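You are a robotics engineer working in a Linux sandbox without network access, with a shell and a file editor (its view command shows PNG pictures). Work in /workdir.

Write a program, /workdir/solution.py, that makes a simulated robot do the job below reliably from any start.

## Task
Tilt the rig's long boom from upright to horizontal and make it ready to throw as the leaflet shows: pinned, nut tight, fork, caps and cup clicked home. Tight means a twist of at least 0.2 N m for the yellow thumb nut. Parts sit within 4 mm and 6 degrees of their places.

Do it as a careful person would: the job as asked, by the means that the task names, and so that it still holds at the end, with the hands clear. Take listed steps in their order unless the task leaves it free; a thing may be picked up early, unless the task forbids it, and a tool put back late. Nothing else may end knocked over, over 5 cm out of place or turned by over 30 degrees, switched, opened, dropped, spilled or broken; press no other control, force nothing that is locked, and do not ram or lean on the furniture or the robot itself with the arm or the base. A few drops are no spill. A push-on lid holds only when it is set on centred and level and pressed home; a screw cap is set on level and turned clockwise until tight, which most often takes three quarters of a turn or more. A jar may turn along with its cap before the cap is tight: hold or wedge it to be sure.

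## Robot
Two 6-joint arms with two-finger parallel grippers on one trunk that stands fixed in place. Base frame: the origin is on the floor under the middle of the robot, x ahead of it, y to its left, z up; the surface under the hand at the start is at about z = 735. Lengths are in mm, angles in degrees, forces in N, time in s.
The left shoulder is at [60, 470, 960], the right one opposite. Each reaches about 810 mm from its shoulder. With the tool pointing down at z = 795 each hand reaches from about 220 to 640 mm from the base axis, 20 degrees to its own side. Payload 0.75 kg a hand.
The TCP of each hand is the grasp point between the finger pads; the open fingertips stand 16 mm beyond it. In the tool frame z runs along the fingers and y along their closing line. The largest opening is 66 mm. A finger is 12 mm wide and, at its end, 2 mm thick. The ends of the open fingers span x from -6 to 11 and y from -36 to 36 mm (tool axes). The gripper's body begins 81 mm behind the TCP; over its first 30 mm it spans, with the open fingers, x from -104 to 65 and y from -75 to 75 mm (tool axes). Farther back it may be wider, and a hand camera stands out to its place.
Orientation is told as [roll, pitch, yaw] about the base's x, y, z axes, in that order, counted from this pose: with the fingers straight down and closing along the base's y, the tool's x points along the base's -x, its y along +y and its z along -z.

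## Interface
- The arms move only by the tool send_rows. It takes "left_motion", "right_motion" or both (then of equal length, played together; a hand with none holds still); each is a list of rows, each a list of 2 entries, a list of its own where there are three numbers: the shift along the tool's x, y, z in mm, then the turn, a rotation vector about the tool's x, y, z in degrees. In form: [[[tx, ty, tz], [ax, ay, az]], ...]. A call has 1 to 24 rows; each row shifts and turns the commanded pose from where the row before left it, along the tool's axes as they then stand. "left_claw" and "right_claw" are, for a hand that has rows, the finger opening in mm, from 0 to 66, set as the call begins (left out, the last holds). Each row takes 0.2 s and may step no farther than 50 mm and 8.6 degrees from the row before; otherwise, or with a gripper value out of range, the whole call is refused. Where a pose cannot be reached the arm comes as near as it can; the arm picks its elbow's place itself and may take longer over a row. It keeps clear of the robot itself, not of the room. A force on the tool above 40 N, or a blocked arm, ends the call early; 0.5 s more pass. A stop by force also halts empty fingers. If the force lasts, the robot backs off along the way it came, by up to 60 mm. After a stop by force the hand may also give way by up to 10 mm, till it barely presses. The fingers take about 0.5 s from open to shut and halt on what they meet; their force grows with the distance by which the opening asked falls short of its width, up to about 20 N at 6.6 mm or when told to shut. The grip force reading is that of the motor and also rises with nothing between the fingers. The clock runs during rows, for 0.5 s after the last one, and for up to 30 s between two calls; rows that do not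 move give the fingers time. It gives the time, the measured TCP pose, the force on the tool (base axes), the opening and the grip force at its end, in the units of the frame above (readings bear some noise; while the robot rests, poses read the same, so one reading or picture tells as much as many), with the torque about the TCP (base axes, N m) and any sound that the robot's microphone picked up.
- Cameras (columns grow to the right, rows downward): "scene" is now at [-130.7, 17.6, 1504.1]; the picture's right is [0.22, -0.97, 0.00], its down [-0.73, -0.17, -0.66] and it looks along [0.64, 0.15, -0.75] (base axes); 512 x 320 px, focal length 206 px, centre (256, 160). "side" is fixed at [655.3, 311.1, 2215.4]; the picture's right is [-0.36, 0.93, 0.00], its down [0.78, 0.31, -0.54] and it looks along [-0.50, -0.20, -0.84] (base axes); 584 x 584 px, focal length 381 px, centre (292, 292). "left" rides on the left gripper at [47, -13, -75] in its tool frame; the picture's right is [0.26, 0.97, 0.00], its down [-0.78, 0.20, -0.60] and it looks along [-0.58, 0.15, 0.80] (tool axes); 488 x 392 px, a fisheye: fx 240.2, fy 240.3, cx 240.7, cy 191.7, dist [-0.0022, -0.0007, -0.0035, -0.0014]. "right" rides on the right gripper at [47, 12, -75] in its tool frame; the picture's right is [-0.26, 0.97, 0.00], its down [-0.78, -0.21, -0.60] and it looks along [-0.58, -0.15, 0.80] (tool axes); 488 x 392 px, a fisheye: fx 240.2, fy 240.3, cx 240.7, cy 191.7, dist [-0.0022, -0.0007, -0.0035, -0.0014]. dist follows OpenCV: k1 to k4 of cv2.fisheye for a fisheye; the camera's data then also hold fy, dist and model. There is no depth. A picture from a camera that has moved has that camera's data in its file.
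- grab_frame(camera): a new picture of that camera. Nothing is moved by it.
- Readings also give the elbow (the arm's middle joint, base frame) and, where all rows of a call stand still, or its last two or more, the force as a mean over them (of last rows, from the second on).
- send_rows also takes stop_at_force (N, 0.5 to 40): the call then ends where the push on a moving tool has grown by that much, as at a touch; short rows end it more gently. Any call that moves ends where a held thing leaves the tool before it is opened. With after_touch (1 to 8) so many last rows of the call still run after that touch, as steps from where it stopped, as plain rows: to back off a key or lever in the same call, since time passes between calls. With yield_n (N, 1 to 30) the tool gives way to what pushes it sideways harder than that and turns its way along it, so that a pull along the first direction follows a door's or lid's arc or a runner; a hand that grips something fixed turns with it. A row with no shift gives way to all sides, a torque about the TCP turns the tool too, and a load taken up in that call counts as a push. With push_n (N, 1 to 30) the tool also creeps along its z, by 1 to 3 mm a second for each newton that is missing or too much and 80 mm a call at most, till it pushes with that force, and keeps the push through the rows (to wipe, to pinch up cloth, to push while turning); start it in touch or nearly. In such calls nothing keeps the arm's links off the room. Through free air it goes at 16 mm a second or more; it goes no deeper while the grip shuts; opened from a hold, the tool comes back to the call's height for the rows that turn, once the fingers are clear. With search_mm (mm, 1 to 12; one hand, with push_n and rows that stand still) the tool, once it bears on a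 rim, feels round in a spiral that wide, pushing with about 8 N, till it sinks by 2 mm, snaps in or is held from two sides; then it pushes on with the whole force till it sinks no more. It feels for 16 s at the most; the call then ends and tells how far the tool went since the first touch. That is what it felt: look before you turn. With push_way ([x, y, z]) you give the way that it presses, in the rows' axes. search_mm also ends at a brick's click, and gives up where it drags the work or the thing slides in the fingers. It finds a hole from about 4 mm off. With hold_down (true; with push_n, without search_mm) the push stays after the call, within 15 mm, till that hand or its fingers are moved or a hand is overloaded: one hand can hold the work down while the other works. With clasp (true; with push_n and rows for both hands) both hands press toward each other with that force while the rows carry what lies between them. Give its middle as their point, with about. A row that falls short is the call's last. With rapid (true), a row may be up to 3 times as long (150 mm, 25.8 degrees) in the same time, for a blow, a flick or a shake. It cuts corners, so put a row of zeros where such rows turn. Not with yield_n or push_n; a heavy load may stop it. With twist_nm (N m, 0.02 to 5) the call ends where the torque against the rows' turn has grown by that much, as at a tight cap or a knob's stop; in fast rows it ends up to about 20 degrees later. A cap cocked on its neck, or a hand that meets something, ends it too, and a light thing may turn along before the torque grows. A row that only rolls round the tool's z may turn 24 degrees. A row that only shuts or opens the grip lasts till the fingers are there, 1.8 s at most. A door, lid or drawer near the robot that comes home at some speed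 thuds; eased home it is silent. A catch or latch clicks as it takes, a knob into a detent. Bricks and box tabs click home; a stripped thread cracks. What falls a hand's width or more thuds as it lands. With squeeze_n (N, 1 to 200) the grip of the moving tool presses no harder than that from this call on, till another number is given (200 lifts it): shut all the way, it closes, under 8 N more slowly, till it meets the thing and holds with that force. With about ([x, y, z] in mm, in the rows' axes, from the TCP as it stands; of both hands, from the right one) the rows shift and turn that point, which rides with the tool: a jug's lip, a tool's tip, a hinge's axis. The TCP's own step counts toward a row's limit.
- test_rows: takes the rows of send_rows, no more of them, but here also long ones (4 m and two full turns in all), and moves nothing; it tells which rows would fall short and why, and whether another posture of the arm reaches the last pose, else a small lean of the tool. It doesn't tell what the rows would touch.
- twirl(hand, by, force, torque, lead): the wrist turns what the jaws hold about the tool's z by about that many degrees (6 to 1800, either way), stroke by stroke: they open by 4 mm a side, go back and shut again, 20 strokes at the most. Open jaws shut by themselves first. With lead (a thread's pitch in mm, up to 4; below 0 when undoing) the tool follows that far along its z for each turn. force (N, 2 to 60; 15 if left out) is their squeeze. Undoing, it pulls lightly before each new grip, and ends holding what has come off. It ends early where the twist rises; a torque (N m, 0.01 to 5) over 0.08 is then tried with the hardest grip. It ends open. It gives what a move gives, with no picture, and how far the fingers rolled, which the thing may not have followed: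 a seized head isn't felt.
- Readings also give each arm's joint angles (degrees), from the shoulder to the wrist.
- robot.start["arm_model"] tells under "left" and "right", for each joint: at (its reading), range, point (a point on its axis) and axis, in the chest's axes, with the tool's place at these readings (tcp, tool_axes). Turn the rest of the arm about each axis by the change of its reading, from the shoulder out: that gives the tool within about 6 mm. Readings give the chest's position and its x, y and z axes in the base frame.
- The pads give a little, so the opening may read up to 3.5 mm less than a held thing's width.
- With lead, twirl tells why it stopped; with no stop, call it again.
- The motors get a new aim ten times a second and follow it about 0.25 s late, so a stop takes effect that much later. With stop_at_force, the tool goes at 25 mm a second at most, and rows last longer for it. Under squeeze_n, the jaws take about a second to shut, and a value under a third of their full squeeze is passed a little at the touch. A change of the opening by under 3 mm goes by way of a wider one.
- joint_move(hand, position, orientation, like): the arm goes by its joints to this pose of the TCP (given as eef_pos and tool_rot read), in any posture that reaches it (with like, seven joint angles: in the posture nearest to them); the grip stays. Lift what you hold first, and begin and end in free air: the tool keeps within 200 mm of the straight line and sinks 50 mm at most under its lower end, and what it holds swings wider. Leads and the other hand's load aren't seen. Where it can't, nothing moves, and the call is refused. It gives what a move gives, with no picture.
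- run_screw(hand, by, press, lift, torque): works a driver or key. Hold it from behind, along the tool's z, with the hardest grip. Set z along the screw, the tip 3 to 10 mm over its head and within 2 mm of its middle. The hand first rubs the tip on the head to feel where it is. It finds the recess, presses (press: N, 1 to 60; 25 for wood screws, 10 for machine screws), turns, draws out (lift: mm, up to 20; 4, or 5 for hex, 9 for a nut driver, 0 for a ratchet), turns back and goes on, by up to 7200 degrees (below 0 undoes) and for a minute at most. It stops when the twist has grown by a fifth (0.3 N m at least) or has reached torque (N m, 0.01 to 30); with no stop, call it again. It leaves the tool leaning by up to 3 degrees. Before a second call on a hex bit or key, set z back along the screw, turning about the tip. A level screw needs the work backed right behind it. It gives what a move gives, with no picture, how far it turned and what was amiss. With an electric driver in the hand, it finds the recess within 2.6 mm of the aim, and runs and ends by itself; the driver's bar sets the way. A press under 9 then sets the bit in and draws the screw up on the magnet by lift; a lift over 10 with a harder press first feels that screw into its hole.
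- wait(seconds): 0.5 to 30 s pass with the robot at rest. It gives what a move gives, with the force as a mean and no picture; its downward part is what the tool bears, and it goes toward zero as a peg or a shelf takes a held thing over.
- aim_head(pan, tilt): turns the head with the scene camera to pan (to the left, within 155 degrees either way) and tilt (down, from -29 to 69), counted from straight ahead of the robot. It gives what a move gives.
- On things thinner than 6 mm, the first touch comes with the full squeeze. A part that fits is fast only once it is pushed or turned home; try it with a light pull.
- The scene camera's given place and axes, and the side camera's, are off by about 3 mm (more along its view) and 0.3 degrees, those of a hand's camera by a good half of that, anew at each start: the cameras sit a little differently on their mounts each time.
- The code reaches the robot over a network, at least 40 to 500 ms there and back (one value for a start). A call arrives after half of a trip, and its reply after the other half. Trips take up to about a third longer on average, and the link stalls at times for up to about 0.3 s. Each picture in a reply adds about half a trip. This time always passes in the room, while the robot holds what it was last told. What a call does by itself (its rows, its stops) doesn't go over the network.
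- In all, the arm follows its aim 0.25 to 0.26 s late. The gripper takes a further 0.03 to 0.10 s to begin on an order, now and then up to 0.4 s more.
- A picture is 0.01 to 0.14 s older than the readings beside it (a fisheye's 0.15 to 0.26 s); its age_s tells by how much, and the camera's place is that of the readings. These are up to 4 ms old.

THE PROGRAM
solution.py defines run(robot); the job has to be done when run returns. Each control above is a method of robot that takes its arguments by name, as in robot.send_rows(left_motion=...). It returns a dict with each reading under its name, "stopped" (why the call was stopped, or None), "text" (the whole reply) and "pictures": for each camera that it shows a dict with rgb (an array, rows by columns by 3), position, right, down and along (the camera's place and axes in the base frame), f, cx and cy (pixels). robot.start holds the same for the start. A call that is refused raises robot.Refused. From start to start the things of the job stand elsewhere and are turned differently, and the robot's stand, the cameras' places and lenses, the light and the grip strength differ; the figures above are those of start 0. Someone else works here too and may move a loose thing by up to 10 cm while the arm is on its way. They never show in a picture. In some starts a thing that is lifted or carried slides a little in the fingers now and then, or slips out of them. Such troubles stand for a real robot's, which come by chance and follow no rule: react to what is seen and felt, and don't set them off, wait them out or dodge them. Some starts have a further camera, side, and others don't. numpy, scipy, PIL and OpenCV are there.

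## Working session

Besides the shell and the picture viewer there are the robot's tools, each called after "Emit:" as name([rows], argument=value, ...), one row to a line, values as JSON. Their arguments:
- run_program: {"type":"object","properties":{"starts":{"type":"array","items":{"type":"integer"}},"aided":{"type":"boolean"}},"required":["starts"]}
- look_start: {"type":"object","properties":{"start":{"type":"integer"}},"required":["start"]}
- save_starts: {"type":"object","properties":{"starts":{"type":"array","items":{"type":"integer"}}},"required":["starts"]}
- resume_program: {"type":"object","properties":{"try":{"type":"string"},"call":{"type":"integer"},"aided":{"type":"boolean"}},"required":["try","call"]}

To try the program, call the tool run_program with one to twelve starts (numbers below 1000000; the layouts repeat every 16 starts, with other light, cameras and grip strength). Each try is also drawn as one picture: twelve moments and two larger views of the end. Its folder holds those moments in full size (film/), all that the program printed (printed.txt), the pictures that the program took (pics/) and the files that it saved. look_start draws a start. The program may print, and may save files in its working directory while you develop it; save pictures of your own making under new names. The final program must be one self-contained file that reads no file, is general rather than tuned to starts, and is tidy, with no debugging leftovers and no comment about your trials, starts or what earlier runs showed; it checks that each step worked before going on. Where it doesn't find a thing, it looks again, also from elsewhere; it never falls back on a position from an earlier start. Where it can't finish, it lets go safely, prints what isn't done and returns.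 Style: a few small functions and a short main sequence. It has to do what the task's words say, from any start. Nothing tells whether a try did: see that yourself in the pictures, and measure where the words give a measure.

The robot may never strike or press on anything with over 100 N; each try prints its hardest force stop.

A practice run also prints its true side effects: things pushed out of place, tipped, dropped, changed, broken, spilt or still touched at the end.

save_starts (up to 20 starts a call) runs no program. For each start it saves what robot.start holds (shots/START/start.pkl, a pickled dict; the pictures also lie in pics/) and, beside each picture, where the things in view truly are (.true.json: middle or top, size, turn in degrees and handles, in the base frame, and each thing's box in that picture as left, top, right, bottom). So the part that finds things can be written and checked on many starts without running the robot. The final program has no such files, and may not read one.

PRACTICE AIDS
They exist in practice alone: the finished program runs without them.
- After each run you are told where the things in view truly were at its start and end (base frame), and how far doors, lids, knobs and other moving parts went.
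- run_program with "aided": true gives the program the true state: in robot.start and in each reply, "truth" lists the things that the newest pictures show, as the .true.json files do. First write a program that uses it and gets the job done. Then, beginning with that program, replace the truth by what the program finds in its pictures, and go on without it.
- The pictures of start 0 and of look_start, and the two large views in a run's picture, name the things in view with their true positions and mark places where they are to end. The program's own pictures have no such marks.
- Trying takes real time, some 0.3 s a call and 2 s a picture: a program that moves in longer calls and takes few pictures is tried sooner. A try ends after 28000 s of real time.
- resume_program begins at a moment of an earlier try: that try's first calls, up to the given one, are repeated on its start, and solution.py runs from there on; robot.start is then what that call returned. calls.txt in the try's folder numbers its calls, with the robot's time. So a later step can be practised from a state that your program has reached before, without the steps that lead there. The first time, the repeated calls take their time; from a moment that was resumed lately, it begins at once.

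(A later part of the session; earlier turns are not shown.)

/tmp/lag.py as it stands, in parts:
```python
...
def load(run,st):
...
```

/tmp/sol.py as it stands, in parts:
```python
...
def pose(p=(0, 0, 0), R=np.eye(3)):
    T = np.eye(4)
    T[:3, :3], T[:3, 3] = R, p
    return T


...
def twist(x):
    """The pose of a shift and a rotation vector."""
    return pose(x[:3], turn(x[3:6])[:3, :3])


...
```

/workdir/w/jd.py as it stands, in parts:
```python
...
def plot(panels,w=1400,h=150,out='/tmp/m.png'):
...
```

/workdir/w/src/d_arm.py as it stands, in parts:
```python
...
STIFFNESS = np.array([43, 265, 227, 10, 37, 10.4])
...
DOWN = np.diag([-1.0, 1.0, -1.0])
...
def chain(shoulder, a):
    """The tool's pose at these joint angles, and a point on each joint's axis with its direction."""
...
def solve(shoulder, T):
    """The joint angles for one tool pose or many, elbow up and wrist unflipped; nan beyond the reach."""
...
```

View /tmp/m.png

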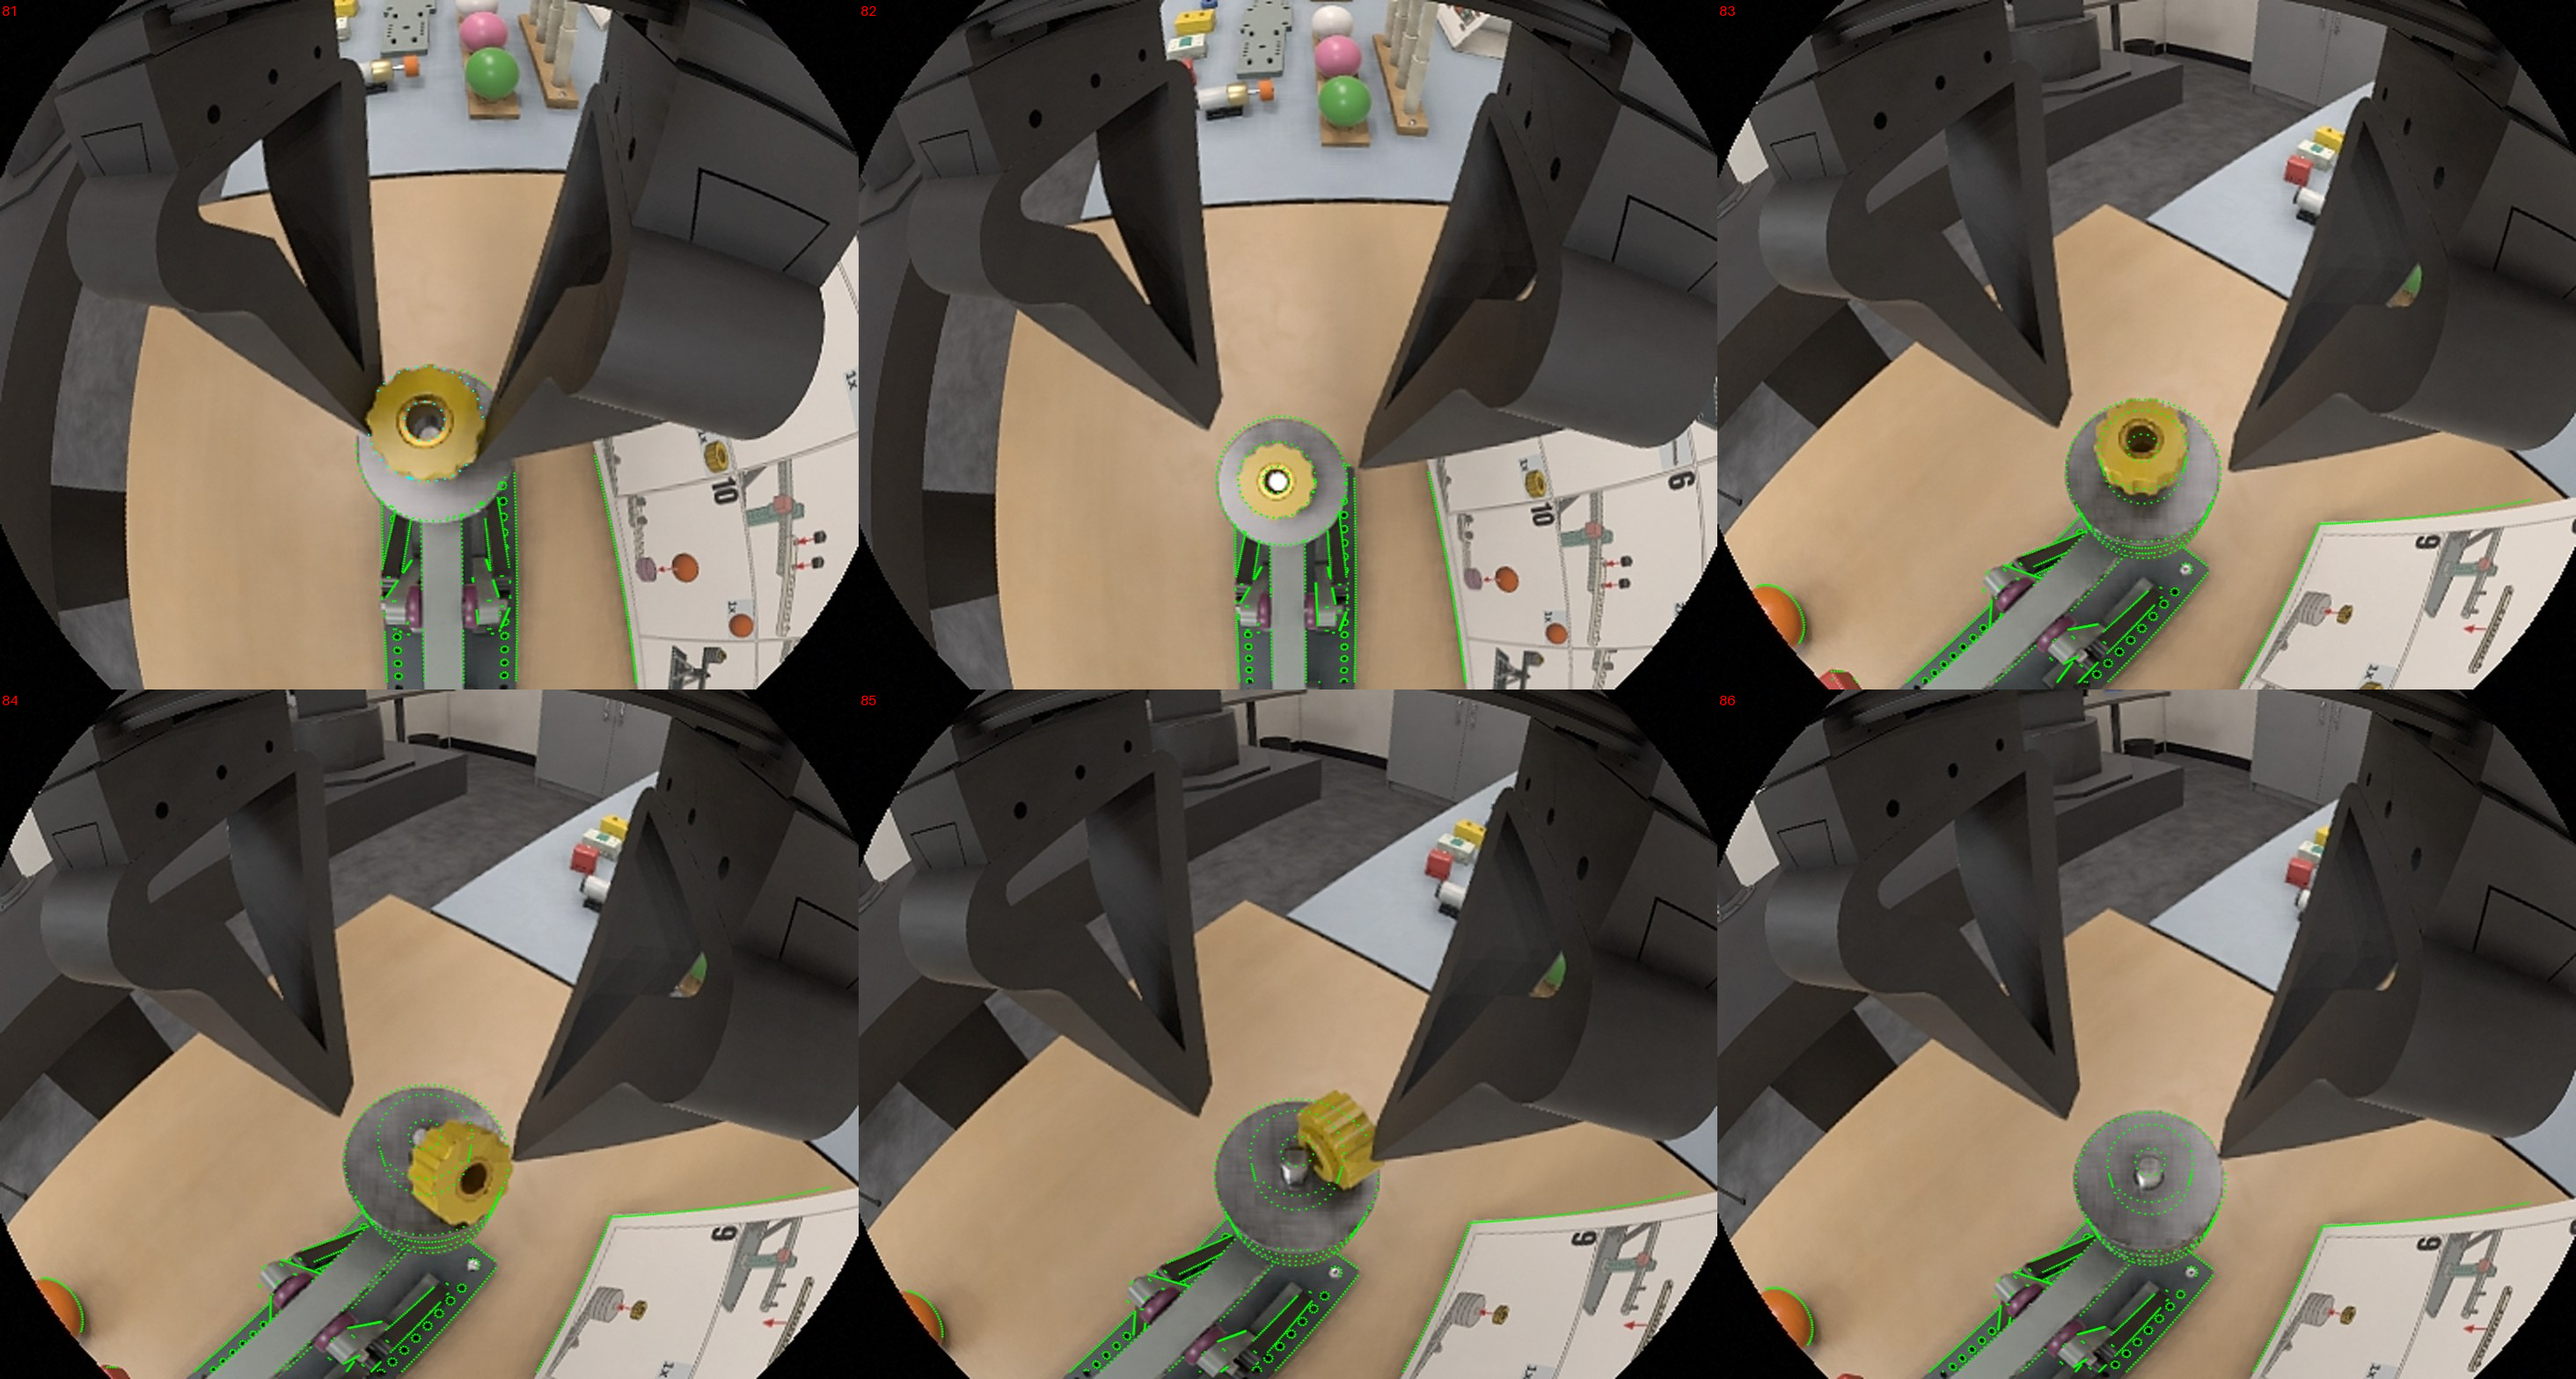

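```bash
cd /workdir/w; grep -n "relax" -A8 hook.py | head -40; for r in ../runs/02[4-9]_start*; do echo -n "$(basename $r): "; grep -h '^ relax' $r/printed.txt | sed 's/\[/ /g; s/\]/ /g' | awk '{ if ($4>1.2 || $4<-1.2) printf "%s ", $4; n++} END {print " n=" n}'; done
```

```text
89:    wrap_method(S.Arm,'relax',lambda r,dt,c,arm,*a: say('   relax',(arm.tool()[:3,3]-c).round(1),arm.reply[arm.side+'_wrist_force'],'o',arm.opening,*notes(arm.reply['text'])),lambda arm,*a:arm.tool()[:3,3])
90-    wrap_method(S.Arm,'seek',lambda r,dt,c,arm,*a: say('   seek',arm.miss(*G[0][:2]).round(1),'%.0fs'%(arm.reply['t']-c),arm.reply[arm.side+'_wrist_force'],*[l[:110] for l in notes(arm.reply['text'])]),lambda arm,*a: arm.reply['t'])
91-    def wrung(r,dt,c,arm):
92-        say('  wring %.2f'%r,'lag %.1f'%(arm.command-arm.a)[5],'j6 %.0f'%arm.a[5],'o',arm.opening,arm.reply[arm.side+'_wrist_force'],*notes(arm.reply['text']))
93-    wrap_method(S.Arm,'wring',wrung)
94-    def called(r,dt,c,arm,control,**k):
95-        if 'heard' in arm.reply['text']: say('  HEARD',arm.side,[l for l in arm.reply['text'].split('\n') if l.startswith('heard')],k.get(arm.side+'_claw'),arm.opening)
96-        if arm.reply['stopped']: say('  STOP',arm.side,control,arm.a.round(),arm.reply[arm.side+'_wrist_force'],arm.reply[arm.side+'_wrist_torque'],arm.reply['stopped'][:130])
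97-    wrap_method(S.Arm,'call',called)
024_start10:  n=
024_start11:  n=
024_start14:  n=
024_start15:  n=
024_start2:  n=
024_start5:  n=
025_start16:  n=
025_start18:  n=
025_start21:  n=
025_start26:  n=
025_start27:  n=
025_start30:  n=
026_start21:  n=
027_start18:  n=
027_start21:  n=
027_start23:  n=
027_start30:  n=
028_start19:  n=
028_start20:  n=
028_start22:  n=
028_start32:  n=
028_start34:  n=
028_start46:  n=
029_start24:  n=
029_start36:  n=
029_start38:  n=
029_start48:  n=
```

```bash
cd /workdir/w; cat hook.py
```

```text
"debug hooks: wrap functions of the src modules"
import sys,time,pickle,copy,os,re,traceback
sys.path[:0]=['/workdir/w','/workdir/w/src']
import numpy as np, cv2
from dev import Log
MODS=[]
def wrap(name,after=None,before=None):
    mods=[m for n,m in sys.modules.items() if re.match(r'[a-z]_[a-z]+$',n) and hasattr(m,name) and '/w/src' in getattr(m,'__file__','')]
    f=getattr(mods[0],name)
    def g(*a,**k):
        t=time.time(); c=before(*a,**k) if before else None
        r=f(*a,**k)
        if after: after(r,time.time()-t,c,*a,**k)
        return r
    for m in mods: setattr(m,name,g)
OUT=[None]
def say(*a):
    if OUT[0] is None: OUT[0]=open('trace.txt','a')
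    print(*a,file=OUT[0],flush=True)
N=[0]; WORLD=[None]
def overlay(world,arm,tag='',view=None):
    import f_see as S
    from mod1 import draw
    from PIL import Image
    v=view or arm.view; B=S.inv(v.pose); N[0]+=1; f=v.fingers
    items=[(t.shape,B@t.pose,[(o.shape,B@o.pose,-.3) for o in world.known([t,world.stand])]) for t in world.known([world.stand])]
    im=(255*(np.clip(v.rgb,0,255)/255)**.8).astype(np.uint8); im=cv2.resize(im,None,fx=2,fy=2,interpolation=cv2.INTER_CUBIC)
    def dots(sh,T,bl,col):
        for u in S.Trace(v,sh,T,bl,0).pixels: cv2.circle(im,tuple(np.round(((u+.5)*2-.5)*8).astype(int)),5,col,-1,cv2.LINE_AA,3)
    for sh,T,bl in items: dots(sh,T,bl,(0,255,0))
    if arm and arm.held:
        v.fingers=f[:1]; dots(arm.held.shape,S.inv(arm.lens())@arm.in_hand,[],(0,255,255)); v.fingers=f
    Image.fromarray(im[::-1,::-1] if v.dist is not None else im).save(f'o{N[0]:03d}.jpg',quality=88); return N[0]
import h_work as _S
ARMK=('error','doubt','way','trim','load','a','command','mount','in_hand','gripped','sightings','opening','adrift','hold','snaps','pops')
def checkpoint(name,world,extra=None,quiet=False):
    R=world.arms[0].robot; n=len(R.log)-1+R.__dict__.get('offset',0)
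    st=dict(things=[(t.pose,t.fixed,t.merit) for t in world.things],tilt=world.tilt,zone=world.zone,call=n,extra=extra,
            arms=[({k:getattr(a,k,None) for k in ARMK},world.things.index(a.held) if a.held else None) for a in world.arms])
    pickle.dump(st,open(f'cp_{name}.pkl','wb'))
    if not quiet: say('== checkpoint',name,'call',n)
def start_no(): return int(re.search(r'start(\d+)',os.getcwd()).group(1))
def restore(robot,run,start,name):
    st=pickle.load(open(f'/workdir/runs/{run:03d}_start{start}/cp_{name}.pkl','rb'))
    class R: Refused=Exception
    R.start=pickle.load(open(f'/workdir/shots/{start%16}/start.pkl','rb'))
    W=_S.World([_S.Arm(R,x) for x in ('left','right')])
    for t,(p,f,m) in zip(W.things,st['things']): t.pose,t.fixed,t.merit=p,f,m
    W.tilt,W.zone=st['tilt'],st['zone']
    for a,(d,h) in zip(W.arms,st['arms']):
        a.__dict__.update(d); a.robot=robot; a.held=None if h is None else W.things[h]
    if robot is not None: robot.offset=st['call']
    return W,st['extra']
def wrap_method(cls,name,after=None,before=None):
    f=getattr(cls,name)
    def g(*a,**k):
        t=time.time(); c=before(*a,**k) if before else None
        r=f(*a,**k)
        if after: after(r,time.time()-t,c,*a,**k)
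        return r
    setattr(cls,name,g)
def notes(text): return [l for l in text.split('\n') if l and not l.startswith(('t:','left_','right_','chest','head','stops so far','left joints','right joints'))]
def standard(S):
    S.print=lambda *a: (say('!!!',*a),print(*a))
    from sv import true_parts
    def looked(r,dt,c,world,arm,parts=(),afresh=None):
        tp=true_parts(start_no(),world); WORLD[0]=world
        say('look',arm.side,overlay(world,arm) if not arm.held else '','%.1fs'%dt,arm.a.round(),' '.join('%s%s %.2f:%.0f'%(p.name[:3],'*'*(p in r),p.merit,min([np.linalg.norm(p.middle()-q) for n,q,y in tp if n==p.name]+[999])) for p in parts if p.pose is not None))
    wrap('look',looked)
    wrap('locate',lambda r,dt,c,world,arm: checkpoint('v%d'%(N[0]+1),world,(arm.side,len(arm.robot.log)-1),True))
    wrap('locate',lambda r,dt,c,world,arm: say(' locate %.0f'%r,S.untwist(S.inv(c)@arm.view.pose).round(1),'tilt %.2f'%world.tilt),lambda world,arm:arm.view.pose.copy())
    wrap('feel',lambda r,dt,c,arm: say(' feel',overlay(WORLD[0],arm),S.untwist(S.inv(S.PADS)@arm.in_hand@S.inv(arm.gripped)@S.PADS).round(1),'%.0f/%.0f'%r[0][:2],'%.0f/%.0f'%max(x[:2] for x in r[1]),'SLID'*(arm.in_hand is not r[0][2])))
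    wrap('refit',lambda r,dt,c,world,arm,part,T,*a: say(' refit',part.name,S.untwist(S.inv(T)@r[0]).round(1),'%.2f %.2f %.0f'%r[1:]))
    wrap('pick',None,lambda world,arm,part,hold,tool: say('pick',part.name,arm.side,S.untwist(part.holds[0][hold]).round(),arm.angles(tool).round()))
    wrap('relay',lambda r,dt,c,world,part,*a: say('relay',part.name,'%.1f'%r[0],'%.0fs'%dt))
    def followed(r,dt,c,arm,path,step=40,*a,**k):
        T=arm.tool(path[-1]); rp=arm.reply
        say('   mv',(T[:3,3]-c[:3,3]).round(1),'miss',arm.miss(T,(4,0,12)).round(1),'dq',np.array2string(path[-1]-arm.a,precision=2),arm.way.astype(int),'F',rp[arm.side+'_wrist_force'],'o',arm.opening,*notes(arm.reply['text']))
    wrap_method(S.Arm,'follow',followed,lambda arm,*a,**k: arm.tool())
    G=[None]
    def glide0(arm,T,point,way,short,*a): G[0]=(T,point,way); say('  glide',short[0][0],arm.miss(T,point).round(1),'rot',S.untwist(S.inv(arm.tool())@T)[3:].round(1))
    wrap_method(S.Arm,'glide',lambda r,*a,**k: say('  glide ->',r),glide0)
    wrap_method(S.Arm,'nudge',lambda r,dt,c,arm,p,d,*a: say('    n',d.round(1),arm.miss(*G[0][:2]).round(1),'%.0f'%arm.borne(),*notes(arm.reply['text'])))
    PR=[None]
    def press0(arm,*a): PR[0]=arm.tool(); say('  press from',arm.miss(*G[0][:2]).round(1) if G[0] else '',arm.reply[arm.side+'_wrist_force'],arm.a.round(),arm.way); return arm.tool()[:3,3]
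    def press1(r,dt,c,arm,*a): PR[0]=None; say('   pressed',r,(arm.tool()[:3,3]-c).round(1),arm.reply[arm.side+'_wrist_force'],'o',arm.opening)
    wrap_method(S.Arm,'press',press1,press0)
    wrap_method(S.Arm,'send',lambda r,dt,c,arm,*a,**k: PR[0] is not None and say('    s',(-arm.miss(PR[0],(4,0,12))).round(1),np.round(arm.reply[arm.side+'_wrist_force']).astype(int),*notes(arm.reply['text'])))
    wrap_method(S.Arm,'relax',lambda r,dt,c,arm,*a: say('   relax',(arm.tool()[:3,3]-c).round(1),arm.reply[arm.side+'_wrist_force'],'o',arm.opening,*notes(arm.reply['text'])),lambda arm,*a:arm.tool()[:3,3])
    wrap_method(S.Arm,'seek',lambda r,dt,c,arm,*a: say('   seek',arm.miss(*G[0][:2]).round(1),'%.0fs'%(arm.reply['t']-c),arm.reply[arm.side+'_wrist_force'],*[l[:110] for l in notes(arm.reply['text'])]),lambda arm,*a: arm.reply['t'])
    def wrung(r,dt,c,arm):
        say('  wring %.2f'%r,'lag %.1f'%(arm.command-arm.a)[5],'j6 %.0f'%arm.a[5],'o',arm.opening,arm.reply[arm.side+'_wrist_force'],*notes(arm.reply['text']))
    wrap_method(S.Arm,'wring',wrung)
    def called(r,dt,c,arm,control,**k):
        if 'heard' in arm.reply['text']: say('  HEARD',arm.side,[l for l in arm.reply['text'].split('\n') if l.startswith('heard')],k.get(arm.side+'_claw'),arm.opening)
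        if arm.reply['stopped']: say('  STOP',arm.side,control,arm.a.round(),arm.reply[arm.side+'_wrist_force'],arm.reply[arm.side+'_wrist_torque'],arm.reply['stopped'][:130])
    wrap_method(S.Arm,'call',called)
    def tried(r,dt,c,world,step,*things):
        PR[0]=None
        if step is not S.bring_forward: checkpoint(step.__name__+''.join(str(world.parts.index(t)) for t in things),world,quiet=True)
        say('== end',r,'t %.0f'%max(a.reply['t'] for a in world.arms),'call',len(world.arms[0].robot.log)-1,'tilt %.1f'%world.tilt); world.arms[0].robot.save()
    wrap('attempt',tried,lambda world,step,*things: say('#####',step.__name__,*[t.name for t in things]))
    init=S.Trouble.__init__
    def troubled(self,*a): say('  TROUBLE',*a); init(self,*a)
    S.Trouble.__init__=troubled
    for n in ('reach_for','grip','line_up','lead_in','let_go','set_down','put_aside','pinch'):
        if hasattr(S,n): wrap(n,lambda r,dt,c,*a,n=n,**k: say('<',n,r if np.ndim(r)==0 else np.round(r,1) if np.ndim(r)==1 else '','%.0fs'%dt),lambda *a,n=n,**k: say('>',n))

def revisit(run,start,n):
    "the world as it was just after locating picture n, and the arm"
    W,(side,i)=restore(None,run,start,f'v{n}'); arm=W.arms[side=='right']
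    L=pickle.load(open(f'/workdir/runs/{run:03d}_start{start}/log.pkl','rb')); arm.view=_S.View(L[i][2]['pictures'][side])
    for a in W.arms: a.aimed()
    return W,arm
```

```bash
cd /workdir/w; for r in ../runs/02[5-9]_start*; do echo -n "$(basename $r): "; grep -h '^ *relax' $r/trace.txt | sed 's/\[/ /g; s/\]/ /g' | awk '{ if ($4>1.2 || $4<-1.2) printf "%s ", $4; n++} END {print " n=" n}'; done; grep -n '##### tighten' -A32 ../runs/029_start38/trace.txt | cut -c1-200 | head -40
```

```text
025_start16: 3. -1.4 -4.6 -2.2  n=44
025_start18: -1.9 1.9 -5.6  n=34
025_start21: 1.3 1.7 -2.9  n=24
025_start26: 1.8 2.4 3.2  n=23
025_start27: -6.3  n=26
025_start30:  n=15
026_start21: 2.  n=2
027_start18: -1.4 -1.7  n=27
027_start21: 2.4 2. 1.7  n=39
027_start23:  n=40
027_start30: 3. -1.7  n=20
028_start19: 4.  n=13
028_start20:  n=7
028_start22: 2.7 3.1 4.8 -1.3 1.4  n=62
028_start32: 3.1  n=12
028_start34: 2.  n=34
028_start46:  n=36
029_start24: 2.7  n=7
029_start36:  n=13
029_start38: 5.9 2.9 3.3 2.3 3.4 6.6 8.6  n=22
029_start48:  n=34
923:##### tighten
924-   mv [ -8.2 -18.  -25.1] miss [-3.   1.  -2.5] dq [-0.05 -0.22  0.85 -0.12 -0.02 -0.44] [-1  1 -1  1  1 -1] F [-11.5, 8.9, -2.5] o 41.9
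925- locate 157 [ 0.1  0.   0.2  0.1  0.  -0.1] tilt 1.03
926-look left 83 2.4s [ -36.   44.   47.   -1.   87. -150.] 
927-   mv [ -3.    1.1 -13.6] miss [-1.5  2.4  0.1] dq [ 0.01 -0.27  0.47  0.28  0.26  0.05] [-1 -1  1 -1 -1 -1] F [14.3, -10.0, 1.4] o 41.9
928-   mv [-1.4  2.2 -8.9] miss [-1.2  1.9 -2.5] dq [ 0.03  0.14  0.21  0.16  0.29 -0.13] [-1 -1  1  1 -1  1] F [12.8, -8.9, 1.6] o 41.9
929-  glide 0 [-1.2  1.8 -9.5] rot [-0.2 -0.6 -0.2]
930-    n [-1.   1.5 -3. ] [-0.7  0.5 -5.5] -0
931-    n [-0.6  0.4 -3. ] [ 0.3 -0.5 -2.9] 0
932-    n [ 0.2 -0.4 -1.7] [-0.3 -0.1 -2.1] 1
933-    n [-0.3 -0.1 -1.5] [-0.2 -0.1 -1.2] 0
934-    n [-0.2 -0.1 -1.5] [ 0.2 -0.5  1. ] -0
935-  glide -> True
936-> grip
937-< grip None 3s
938-   relax [ 2.1 -1.1  6.6] [-12.1, 9.1, -1.1] o 24.2
939-  wring 0.03 lag 0.3 j6 -144 o 24.2 [-1.3, 0.6, 1.1]
940-  glide 1.5 [ 0.  -0.1 -4.5] rot [0. 0. 0.]
941-    n [ 0.  -0.  -1.8] [-0.1 -0.1 -4.3] 10
942-  glide -> False
943-> let_go
944-   relax [ 3.  -1.8  8.6] [-2.5, 0.4, 0.3] o 24.2
945-   mv [-0.5  1.1 25. ] miss [-2.5  1.5 -2.5] dq [-0.1  -0.4   1.18  0.2  -0.33 -0.01] [ 1 -1 -1  0  1  0] F [-1.0, 1.3, -4.9] o 40.1
946-< let_go None 6s
947-   mv [ -7.9   3.3 -14.1] miss [-3.   0.2 -0.8] dq [-0.32 -0.44  0.94  0.39 -0.21 -0.64] [-1  1  1 -1  1 -1] F [0.8, 0.4, 0.8] o 42.3
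948- locate 146 [ 0.1 -0.   0.2  0.   0.1 -0. ] tilt 1.00
949-look left 84 5.8s [ -36.   44.   47.   -1.   87. -149.] 
950-   mv [-2.1 -0.5 -5.7] miss [ 1.8 -1.2 -0.5] dq [ 0.01  0.65 -1.11 -0.03  0.47 -0.3 ] [-1 -1  1  1 -1 -1] F [14.3, -9.9, 1.9] o 42.3
951-   mv [ 1.7 -1.4 -9.5] miss [ 0.6  0.6 -5.7] dq [ 0.06  1.   -0.77  0.06  0.54 -0.26] [-1  1  1 -1 -1 -1] F [1.0, 0.6, 2.4] o 42.3
952-  glide 0 [  0.6   0.4 -12.7] rot [-0.3 -0.7 -0.3]
953-    n [ 0.5  0.5 -3. ] [ 0.3  0.2 -9.4] 3
954-    n [ 0.2  0.3 -3. ] [-0.1 -0.3 -6.4] 4
955-    n [-0.1 -0.2 -3. ] [-1.3 -1.3 -3.5] 5
```

```bash
cd /workdir/w; cat dev.py | head -40; cat > /tmp/s.py <<'E'
import sys; sys.path[:0]=['/workdir/w','/workdir/w/src']
import pickle,numpy as np,glob
from d_arm import *
np.set_printoptions(precision=2,suppress=True,linewidth=200)
def data(d):
    L=pickle.load(open(d+'/log.pkl','rb')); out={'left':[],'right':[]}; cmd={'left':None,'right':None}
    for i,(name,k,r) in enumerate(L):
        if name=='joint_move':
            cmd[k['hand']]=pose(k['position'],Rotation.from_euler('xyz',k['orientation'],degrees=True).as_matrix()@DOWN)
        if name=='send_rows':
            s='left' if 'left_motion' in k else 'right'
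            if r['stopped'] or 'push_n' in k or 'twist_nm' in k: cmd[s]=None
            if cmd[s] is None: continue
            for t,w in k[s+'_motion']: cmd[s]=cmd[s]@twist(np.r_[t,w])
            sh=np.array([60,470. if s=='left' else -470.,960])
            T=pose(r[s+'_eef_pos'],Rotation.from_euler('xyz',r[s+'_tool_rot'],degrees=True).as_matrix()@DOWN)
            a=solve(sh,T); c=solve(sh,cmd[s]); _,P,A=chain(sh,a)
            tau=np.cross(A,T[:3,3]-P)@np.array(r[s+'_wrist_force'])/1000+A@np.array(r[s+'_wrist_torque'])
            elbow, wrist, tip = (np.vstack([P[2:4], T[:3, 3]]) - sh) @ np.cross(A[1], Z) / 1000
            sag=np.array([0, -2.05 * (0.89 * elbow + 0.75 * wrist + 0.35 * tip), -0.35, 0, 0, 0])
            out[s].append(np.r_[i,a,c-a-sag,-tau/STIFFNESS/RAD,r[s+'_opening'],elbow,wrist,tip])
    return {s:np.array(v) for s,v in out.items()}
D={}
for d in sorted(glob.glob('/workdir/runs/02[89]_start*')):
    D[d]=o=data(d)
    for s,v in o.items():
        if len(v)<20: continue
        res=v[:,7:13]-v[:,13:19]
        sl=[np.polyfit(v[:,13+j],v[:,7+j],1)[0] for j in range(6)]
        print(d[-11:],s[0],len(v),'med',np.median(res,0),'sd',1.48*np.median(abs(res-np.median(res,0)),0),'slope',np.array(sl))
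pickle.dump(D,open('/tmp/D.pkl','wb'))
E
python - < /tmp/s.py
```

```text
import numpy as np, cv2, os, sys, time, pickle
from scipy.spatial.transform import Rotation as Rot
np.set_printoptions(precision=1, suppress=True, linewidth=160)
R0 = np.diag([-1., 1., -1.])
def rpy(r, p, y): return Rot.from_euler('xyz', [r, p, y], degrees=True).as_matrix() @ R0
def torpy(R): return Rot.from_matrix(R @ R0.T).as_euler('xyz', degrees=True)
def rv(v): return Rot.from_rotvec(v, degrees=True).as_matrix()
def aim(az, tilt, spin=0):
    "tool leaning by tilt toward azimuth az, spun about its own z"
    return rpy(0, -tilt, az) @ rv([0, 0, spin])
class Log:
    def __init__(s, robot):
        s.robot = robot; s.start = robot.start; s.log = [('start', {}, robot.start)]; s.last = robot.start
        s.Refused = robot.Refused
    def __getattr__(s, n):
        f = getattr(s.robot, n)
        def g(**k):
            t=time.time(); r = f(**k); r['wall']=time.time()-t
            if 't' in r: s.last = r
            else: r['state'] = {a: b for a, b in s.last.items() if a != 'pictures'}
            s.log.append((n, k, r)); return r
        return g
    def save(s): pickle.dump(s.log, open('log.pkl', 'wb'))
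class Hand:
    def __init__(s, robot, side):
        s.robot, s.side = robot, side
        s.take(robot.start); s.cp, s.cR = s.p.copy(), s.R.copy()
    def take(s, r):
        s.r = r
        s.p = np.array(r[s.side + '_eef_pos']); s.R = rpy(*r[s.side + '_tool_rot'])
    def rows(s, p, R, step=40, ang=7.5):
        d = np.array(p, float) - s.cp
        rv = Rot.from_matrix(s.cR.T @ R).as_rotvec(degrees=True)
        n = int(max(1, np.ceil(np.linalg.norm(d) / step), np.ceil(np.linalg.norm(rv) / ang)))
        dR = Rot.from_rotvec(rv / n, degrees=True).as_matrix()
        out = []; C = s.cR
        for i in range(n):
            out.append([(C.T @ d / n).tolist(), (rv / n).tolist()]); C = C @ dR
        return out
    def go(s, p, R=None, claw=None, step=40, still=0, **kw):
028_start19 l 244 med [ 0.06  0.56  0.34  0.01  0.49 -0.07] sd [0.42 0.48 0.34 0.79 1.2  0.39] slope [0.13 1.5  0.68 0.07 0.02 0.06]
028_start19 r 28 med [0.13 0.84 0.64 0.68 1.11 0.24] sd [1.12 0.48 0.38 0.65 1.55 0.8 ] slope [0.01 2.95 0.68 0.21 0.04 1.41]
028_start20 l 58 med [-0.1   0.83  0.16  0.24  1.81  0.07] sd [0.83 0.66 0.31 1.09 2.07 0.34] slope [-0.03  0.97  0.78  0.07 -0.02  0.19]
028_start20 r 294 med [-0.11  1.09  0.12  0.93  1.23  0.05] sd [1.   0.63 0.41 2.16 3.59 0.28] slope [0.18 0.7  0.59 0.08 0.01 0.7 ]
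028_start22 l 393 med [-0.06  0.99 -0.05 -0.39  0.08  0.05] sd [0.69 0.57 0.41 1.23 2.83 0.31] slope [-0.    1.05  0.5   0.1   0.01  0.49]
028_start22 r 660 med [ 0.03  0.84  0.08  0.66 -0.06 -0.03] sd [0.85 0.42 0.34 1.89 2.15 0.34] slope [0.08 1.54 0.67 0.1  0.05 0.12]
028_start32 l 112 med [ 0.05  1.05  0.08 -0.11  1.96 -0.03] sd [1.36 0.59 0.37 2.29 2.39 0.42] slope [ 0.01  0.53  0.7   0.05  0.01 -0.02]
028_start32 r 240 med [ 0.09  1.06  0.03  0.61  0.63 -0.11] sd [0.94 0.47 0.3  1.91 2.46 0.3 ] slope [0.04 1.27 0.68 0.12 0.03 0.5 ]
028_start34 l 363 med [ 0.15  0.6   0.14  0.05 -0.15 -0.03] sd [0.75 0.92 0.44 1.19 3.22 0.29] slope [ 0.02  0.47  0.55  0.08 -0.03  0.69]
028_start34 r 182 med [-0.12  0.64  0.03  0.52 -0.26 -0.18] sd [0.86 0.55 0.32 2.04 1.91 0.37] slope [0.02 1.23 0.68 0.08 0.01 0.19]
028_start46 l 355 med [ 0.07  0.7   0.14 -0.24 -0.06  0.06] sd [0.64 0.49 0.35 1.08 1.9  0.29] slope [-0.    0.96  0.67  0.06 -0.    0.62]
028_start46 r 237 med [ 0.03  0.73  0.24  0.21 -0.07  0.  ] sd [0.91 0.67 0.48 1.5  2.69 0.34] slope [0.02 1.   0.53 0.1  0.05 0.45]
029_start24 l 113 med [-0.23  1.08 -0.08 -0.08  1.18 -0.07] sd [0.72 0.58 0.27 1.01 2.27 0.26] slope [-0.02  1.47  0.61  0.09  0.04  0.25]
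029_start24 r 123 med [-0.18  0.81  0.53  0.52  1.09 -0.2 ] sd [0.88 0.66 0.51 1.53 2.91 0.38] slope [0.15 0.49 0.56 0.09 0.02 0.05]
029_start36 l 709 med [ 0.12  0.86  0.14 -0.3  -0.3   0.06] sd [0.63 0.29 0.24 1.29 1.11 0.22] slope [0.08 0.87 0.73 0.03 0.   0.37]
029_start36 r 146 med [ 0.01  1.08  0.05  0.76 -0.04 -0.02] sd [1.09 0.76 0.4  2.37 3.18 0.2 ] slope [0.11 0.49 0.66 0.09 0.02 0.53]
029_start38 l 321 med [-0.01  0.15  0.99  0.17 -0.82  0.3 ] sd [0.68 1.18 0.96 1.03 3.49 0.48] slope [ 0.03  0.47  0.62  0.13 -0.03  0.56]
029_start38 r 262 med [ 0.08  1.01  0.09  0.25  0.61 -0.01] sd [0.85 0.44 0.3  1.62 2.4  0.35] slope [0.04 1.34 0.68 0.1  0.03 0.25]
029_start48 l 329 med [ 0.08  0.64  0.   -0.15 -0.76  0.08] sd [0.69 0.9  0.49 1.35 2.89 0.23] slope [ 0.01  0.62  0.56  0.04 -0.02  0.58]
029_start48 r 215 med [-0.02  0.98  0.12  0.23  0.14  0.07] sd [0.8  0.52 0.33 1.79 2.16 0.37] slope [-0.    1.23  0.59  0.09  0.03  0.03]
```

```bash
cd /workdir/w; cat > /tmp/s2.py <<'E'
import pickle,numpy as np
import matplotlib; matplotlib.use('Agg')
import matplotlib.pyplot as plt
D=pickle.load(open('/tmp/D.pkl','rb'))
fig,ax=plt.subplots(4,3,figsize=(20,12))
for c,(k,s) in enumerate([('029_start38','left'),('029_start48','left'),('029_start36','left')]):
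    v=D['/workdir/runs/'+k][s]
    ax[0,c].plot(v[:,0],v[:,8],'.');ax[0,c].plot(v[:,0],v[:,8]-v[:,14],'.'); ax[0,c].set_title(k+' j2 lead-sag, resid'); ax[0,c].grid()
    ax[1,c].plot(v[:,0],v[:,9],'.');ax[1,c].plot(v[:,0],v[:,9]-.65*v[:,15],'.'); ax[1,c].grid(); ax[1,c].set_title('j3')
    ax[2,c].plot(v[:,0],v[:,2],'.');ax[2,c].plot(v[:,0],v[:,3],'.'); ax[2,c].grid()
    ax[3,c].plot(v[:,3],v[:,9]-.65*v[:,15],'.');ax[3,c].plot(v[:,3],v[:,8]-v[:,14],'.'); ax[3,c].grid(); ax[3,c].set_title('resid j3, j2 vs a3')
plt.tight_layout(); plt.savefig('/tmp/m.png',dpi=70)
E
python /tmp/s2.py
```

```text
Traceback (most recent call last):
  File "/tmp/s2.py", line 2, in <module>
    import matplotlib; matplotlib.use('Agg')
    ^^^^^^^^^^^^^^^^^
ModuleNotFoundError: No module named 'matplotlib'
```

View /tmp/m.png

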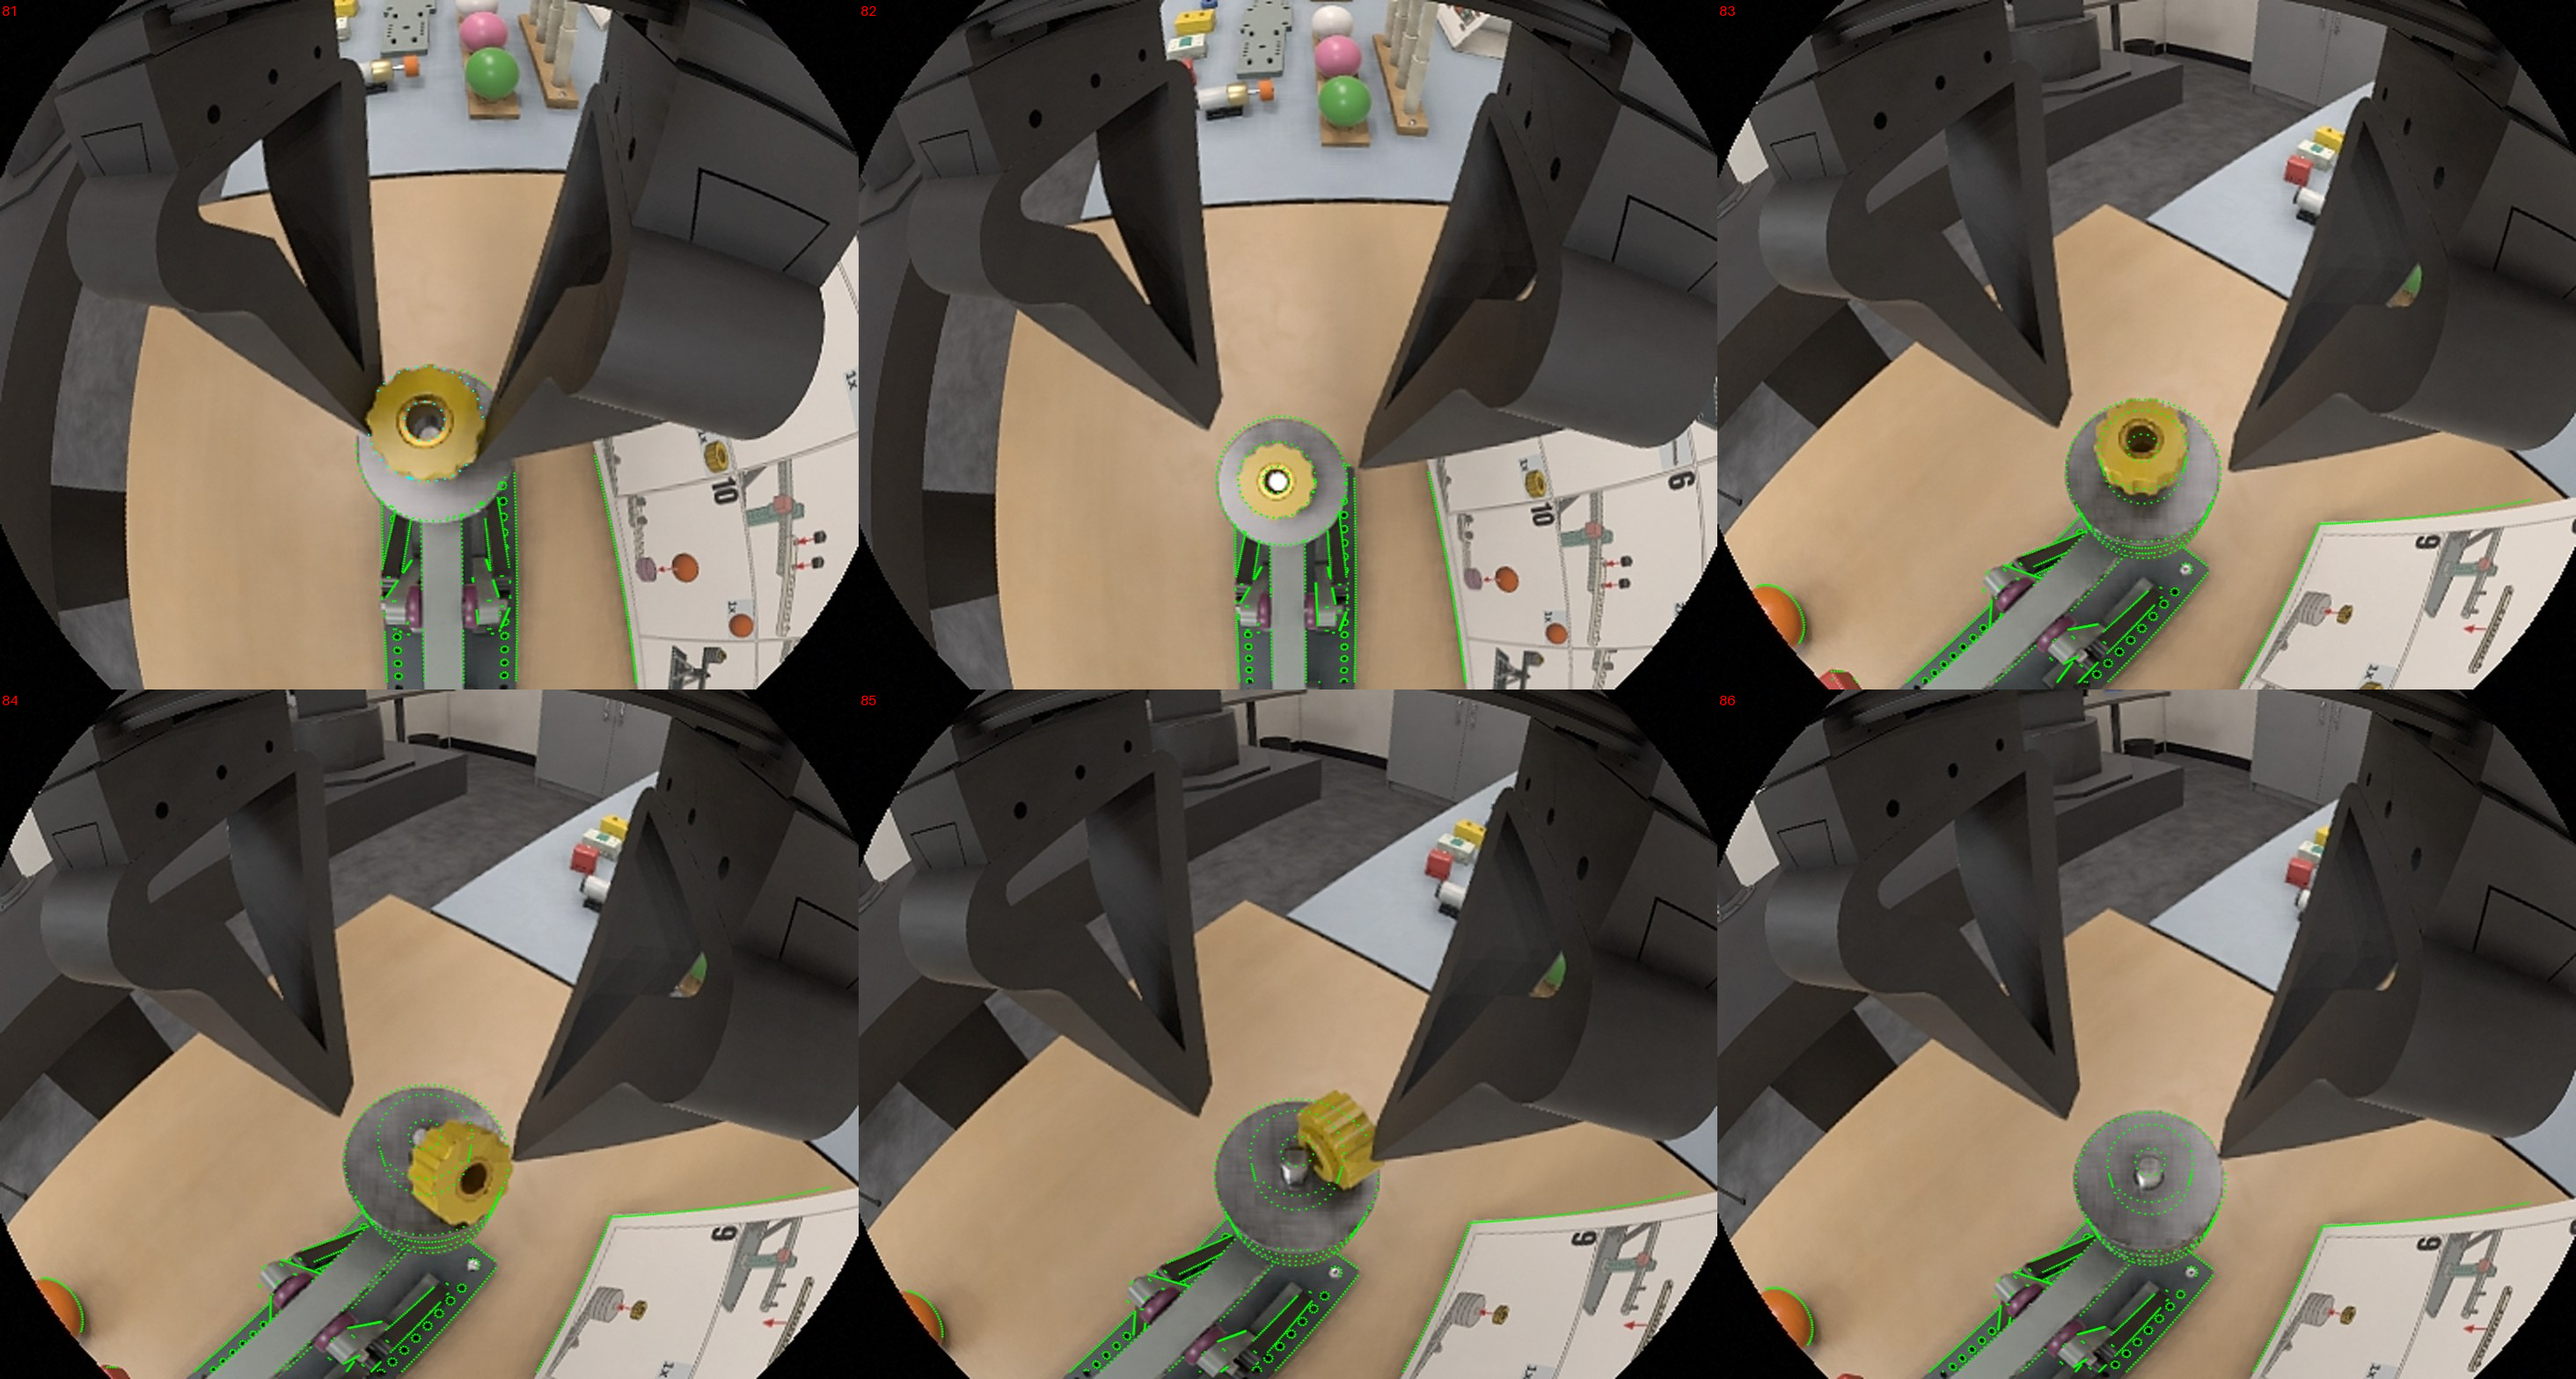

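```bash
cd /workdir/w; cat > /tmp/s2.py <<'E'
import pickle,numpy as np
np.set_printoptions(precision=2,suppress=True,linewidth=200)
D=pickle.load(open('/tmp/D.pkl','rb'))
bins=[30,45,50,55,60,70,80,100,140]
print(bins)
for k,o in D.items():
  for s,v in o.items():
    if len(v)<100: continue
    t=''
    for lo,hi in zip(bins,bins[1:]):
        m=(v[:,3]>=lo)&(v[:,3]<hi)
        t+= ' %5.2f/%5.2f'%(np.median(v[m,8]-v[m,14]),np.median(v[m,9]-.65*v[m,15])) if m.sum()>3 else ' '*12
    print(k[-11:],s[0],t)
v=D['/workdir/runs/029_start38']['left']
for ch in np.array_split(v,20): print(ch[0,0],np.median(ch[:,1:4],0),np.median(ch[:,8]-ch[:,14]).round(2),np.median(ch[:,9]-.65*ch[:,15]).round(2))
E
python /tmp/s2.py
```

```text
[30, 45, 50, 55, 60, 70, 80, 100, 140]
028_start19 l   1.19/ 0.44              1.28/-0.08                          0.98/ 0.61  0.72/ 0.02  0.50/ 0.35
028_start20 r               1.84/ 0.18  1.55/ 0.24  1.56/ 0.06  1.13/-0.02  0.94/ 0.06  0.98/ 0.10 -0.66/ 0.20
028_start22 l               0.62/ 0.29  0.93/-0.11  1.12/-0.16  0.94/-0.01  1.15/-0.18  1.16/ 0.00 -0.94/ 0.17
028_start22 r                                       0.85/ 0.11  0.90/ 0.04  1.03/-0.04  0.82/ 0.14  0.72/ 0.25
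028_start32 l               1.41/-0.32  1.66/-0.47  0.47/ 0.01  0.85/ 0.21  0.75/-0.09  1.12/ 0.00  0.95/ 0.02
028_start32 r                                       1.47/-0.03  1.00/-0.05  1.27/-0.00  0.96/-0.01  1.02/-0.18
028_start34 l  -0.43/ 0.03              1.54/-0.26  0.66/ 0.27  0.68/ 0.12  1.02/ 0.23  0.90/ 0.30 -0.97/ 0.23
028_start34 r               1.25/ 0.06  0.63/ 0.37  0.66/ 0.19  0.54/-0.15 -0.96/ 0.01  0.77/ 0.10 -0.90/-0.16
028_start46 l               1.06/ 0.04  0.85/-0.03  1.13/ 0.36  0.75/ 0.15  0.67/ 0.24  0.67/ 0.05  0.63/ 0.20
028_start46 r               0.90/ 0.12  0.63/ 0.51  0.59/ 0.11  0.98/ 0.16  1.06/ 0.39  0.73/ 0.13  0.10/ 0.34
029_start24 l               1.27/-0.10  0.46/-0.46  1.44/-0.28  1.22/-0.05              1.17/-0.19  0.07/ 0.04
029_start24 r               0.94/ 0.33  0.61/ 0.71  1.04/ 0.41  0.81/ 0.52  0.87/ 0.38  0.96/ 0.27 -0.81/-0.17
029_start36 l               0.97/-0.11  1.23/ 0.00  1.28/-0.29  1.05/ 0.03  0.86/ 0.18  0.93/-0.26  0.53/ 0.21
029_start36 r               1.78/ 0.10  1.85/-0.14  1.61/ 0.09  0.99/-0.03  1.05/-0.03             -0.69/ 0.01
029_start38 l               1.19/ 0.59  0.38/ 0.53 -0.02/ 1.63 -0.10/ 1.27  0.57/ 0.92  0.65/ 0.59 -0.76/ 0.14
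029_start38 r                                       0.88/-0.20  1.02/ 0.11  1.08/ 0.05  0.91/ 0.01 -0.86/ 0.08
029_start48 l               0.66/-0.28  0.39/-0.05  0.32/ 0.41  0.64/ 0.15  0.99/ 0.14  1.02/ 0.11 -0.08/ 0.16
029_start48 r                                       0.42/-0.08  1.02/ 0.23  1.15/ 0.02  0.83/ 0.01 -0.73/ 0.08
2.0 [-53.88  38.98  68.02] 1.08 0.32
84.0 [-59.55  48.11  62.05] 0.67 0.21
149.0 [-33.77  51.43  65.96] 0.59 0.98
167.0 [-7.   54.62 67.33] 0.31 0.44
353.0 [-63.28  59.87  56.11] -0.15 1.38
427.0 [-59.73  58.43  56.69] 0.46 1.47
473.0 [-31.05  36.47  65.88] 0.13 1.54
494.0 [-30.97  37.87  70.25] -0.06 1.14
516.0 [-29.96  38.94  57.82] -0.07 1.52
541.0 [-30.48  40.91  58.71] -0.11 1.89
557.0 [-48.18  39.4   93.25] 0.33 1.18
581.0 [-30.08  38.23  62.33] -1.49 1.42
601.0 [-30.11  38.11  67.43] 0.07 1.35
623.0 [-29.2   37.95  63.52] -1.48 1.7
643.0 [-35.88  43.43  52.87] -1.88 1.8
677.0 [-35.78  43.73  52.91] 0.72 0.26
693.0 [-35.96  43.9   51.34] 0.5 0.0
722.0 [-42.43  30.45  80.97] 1.01 -0.12
783.0 [-37.64  31.05  78.21] 0.45 -0.26
859.0 [-20.17  27.74  91.42] 0.39 -0.1
```

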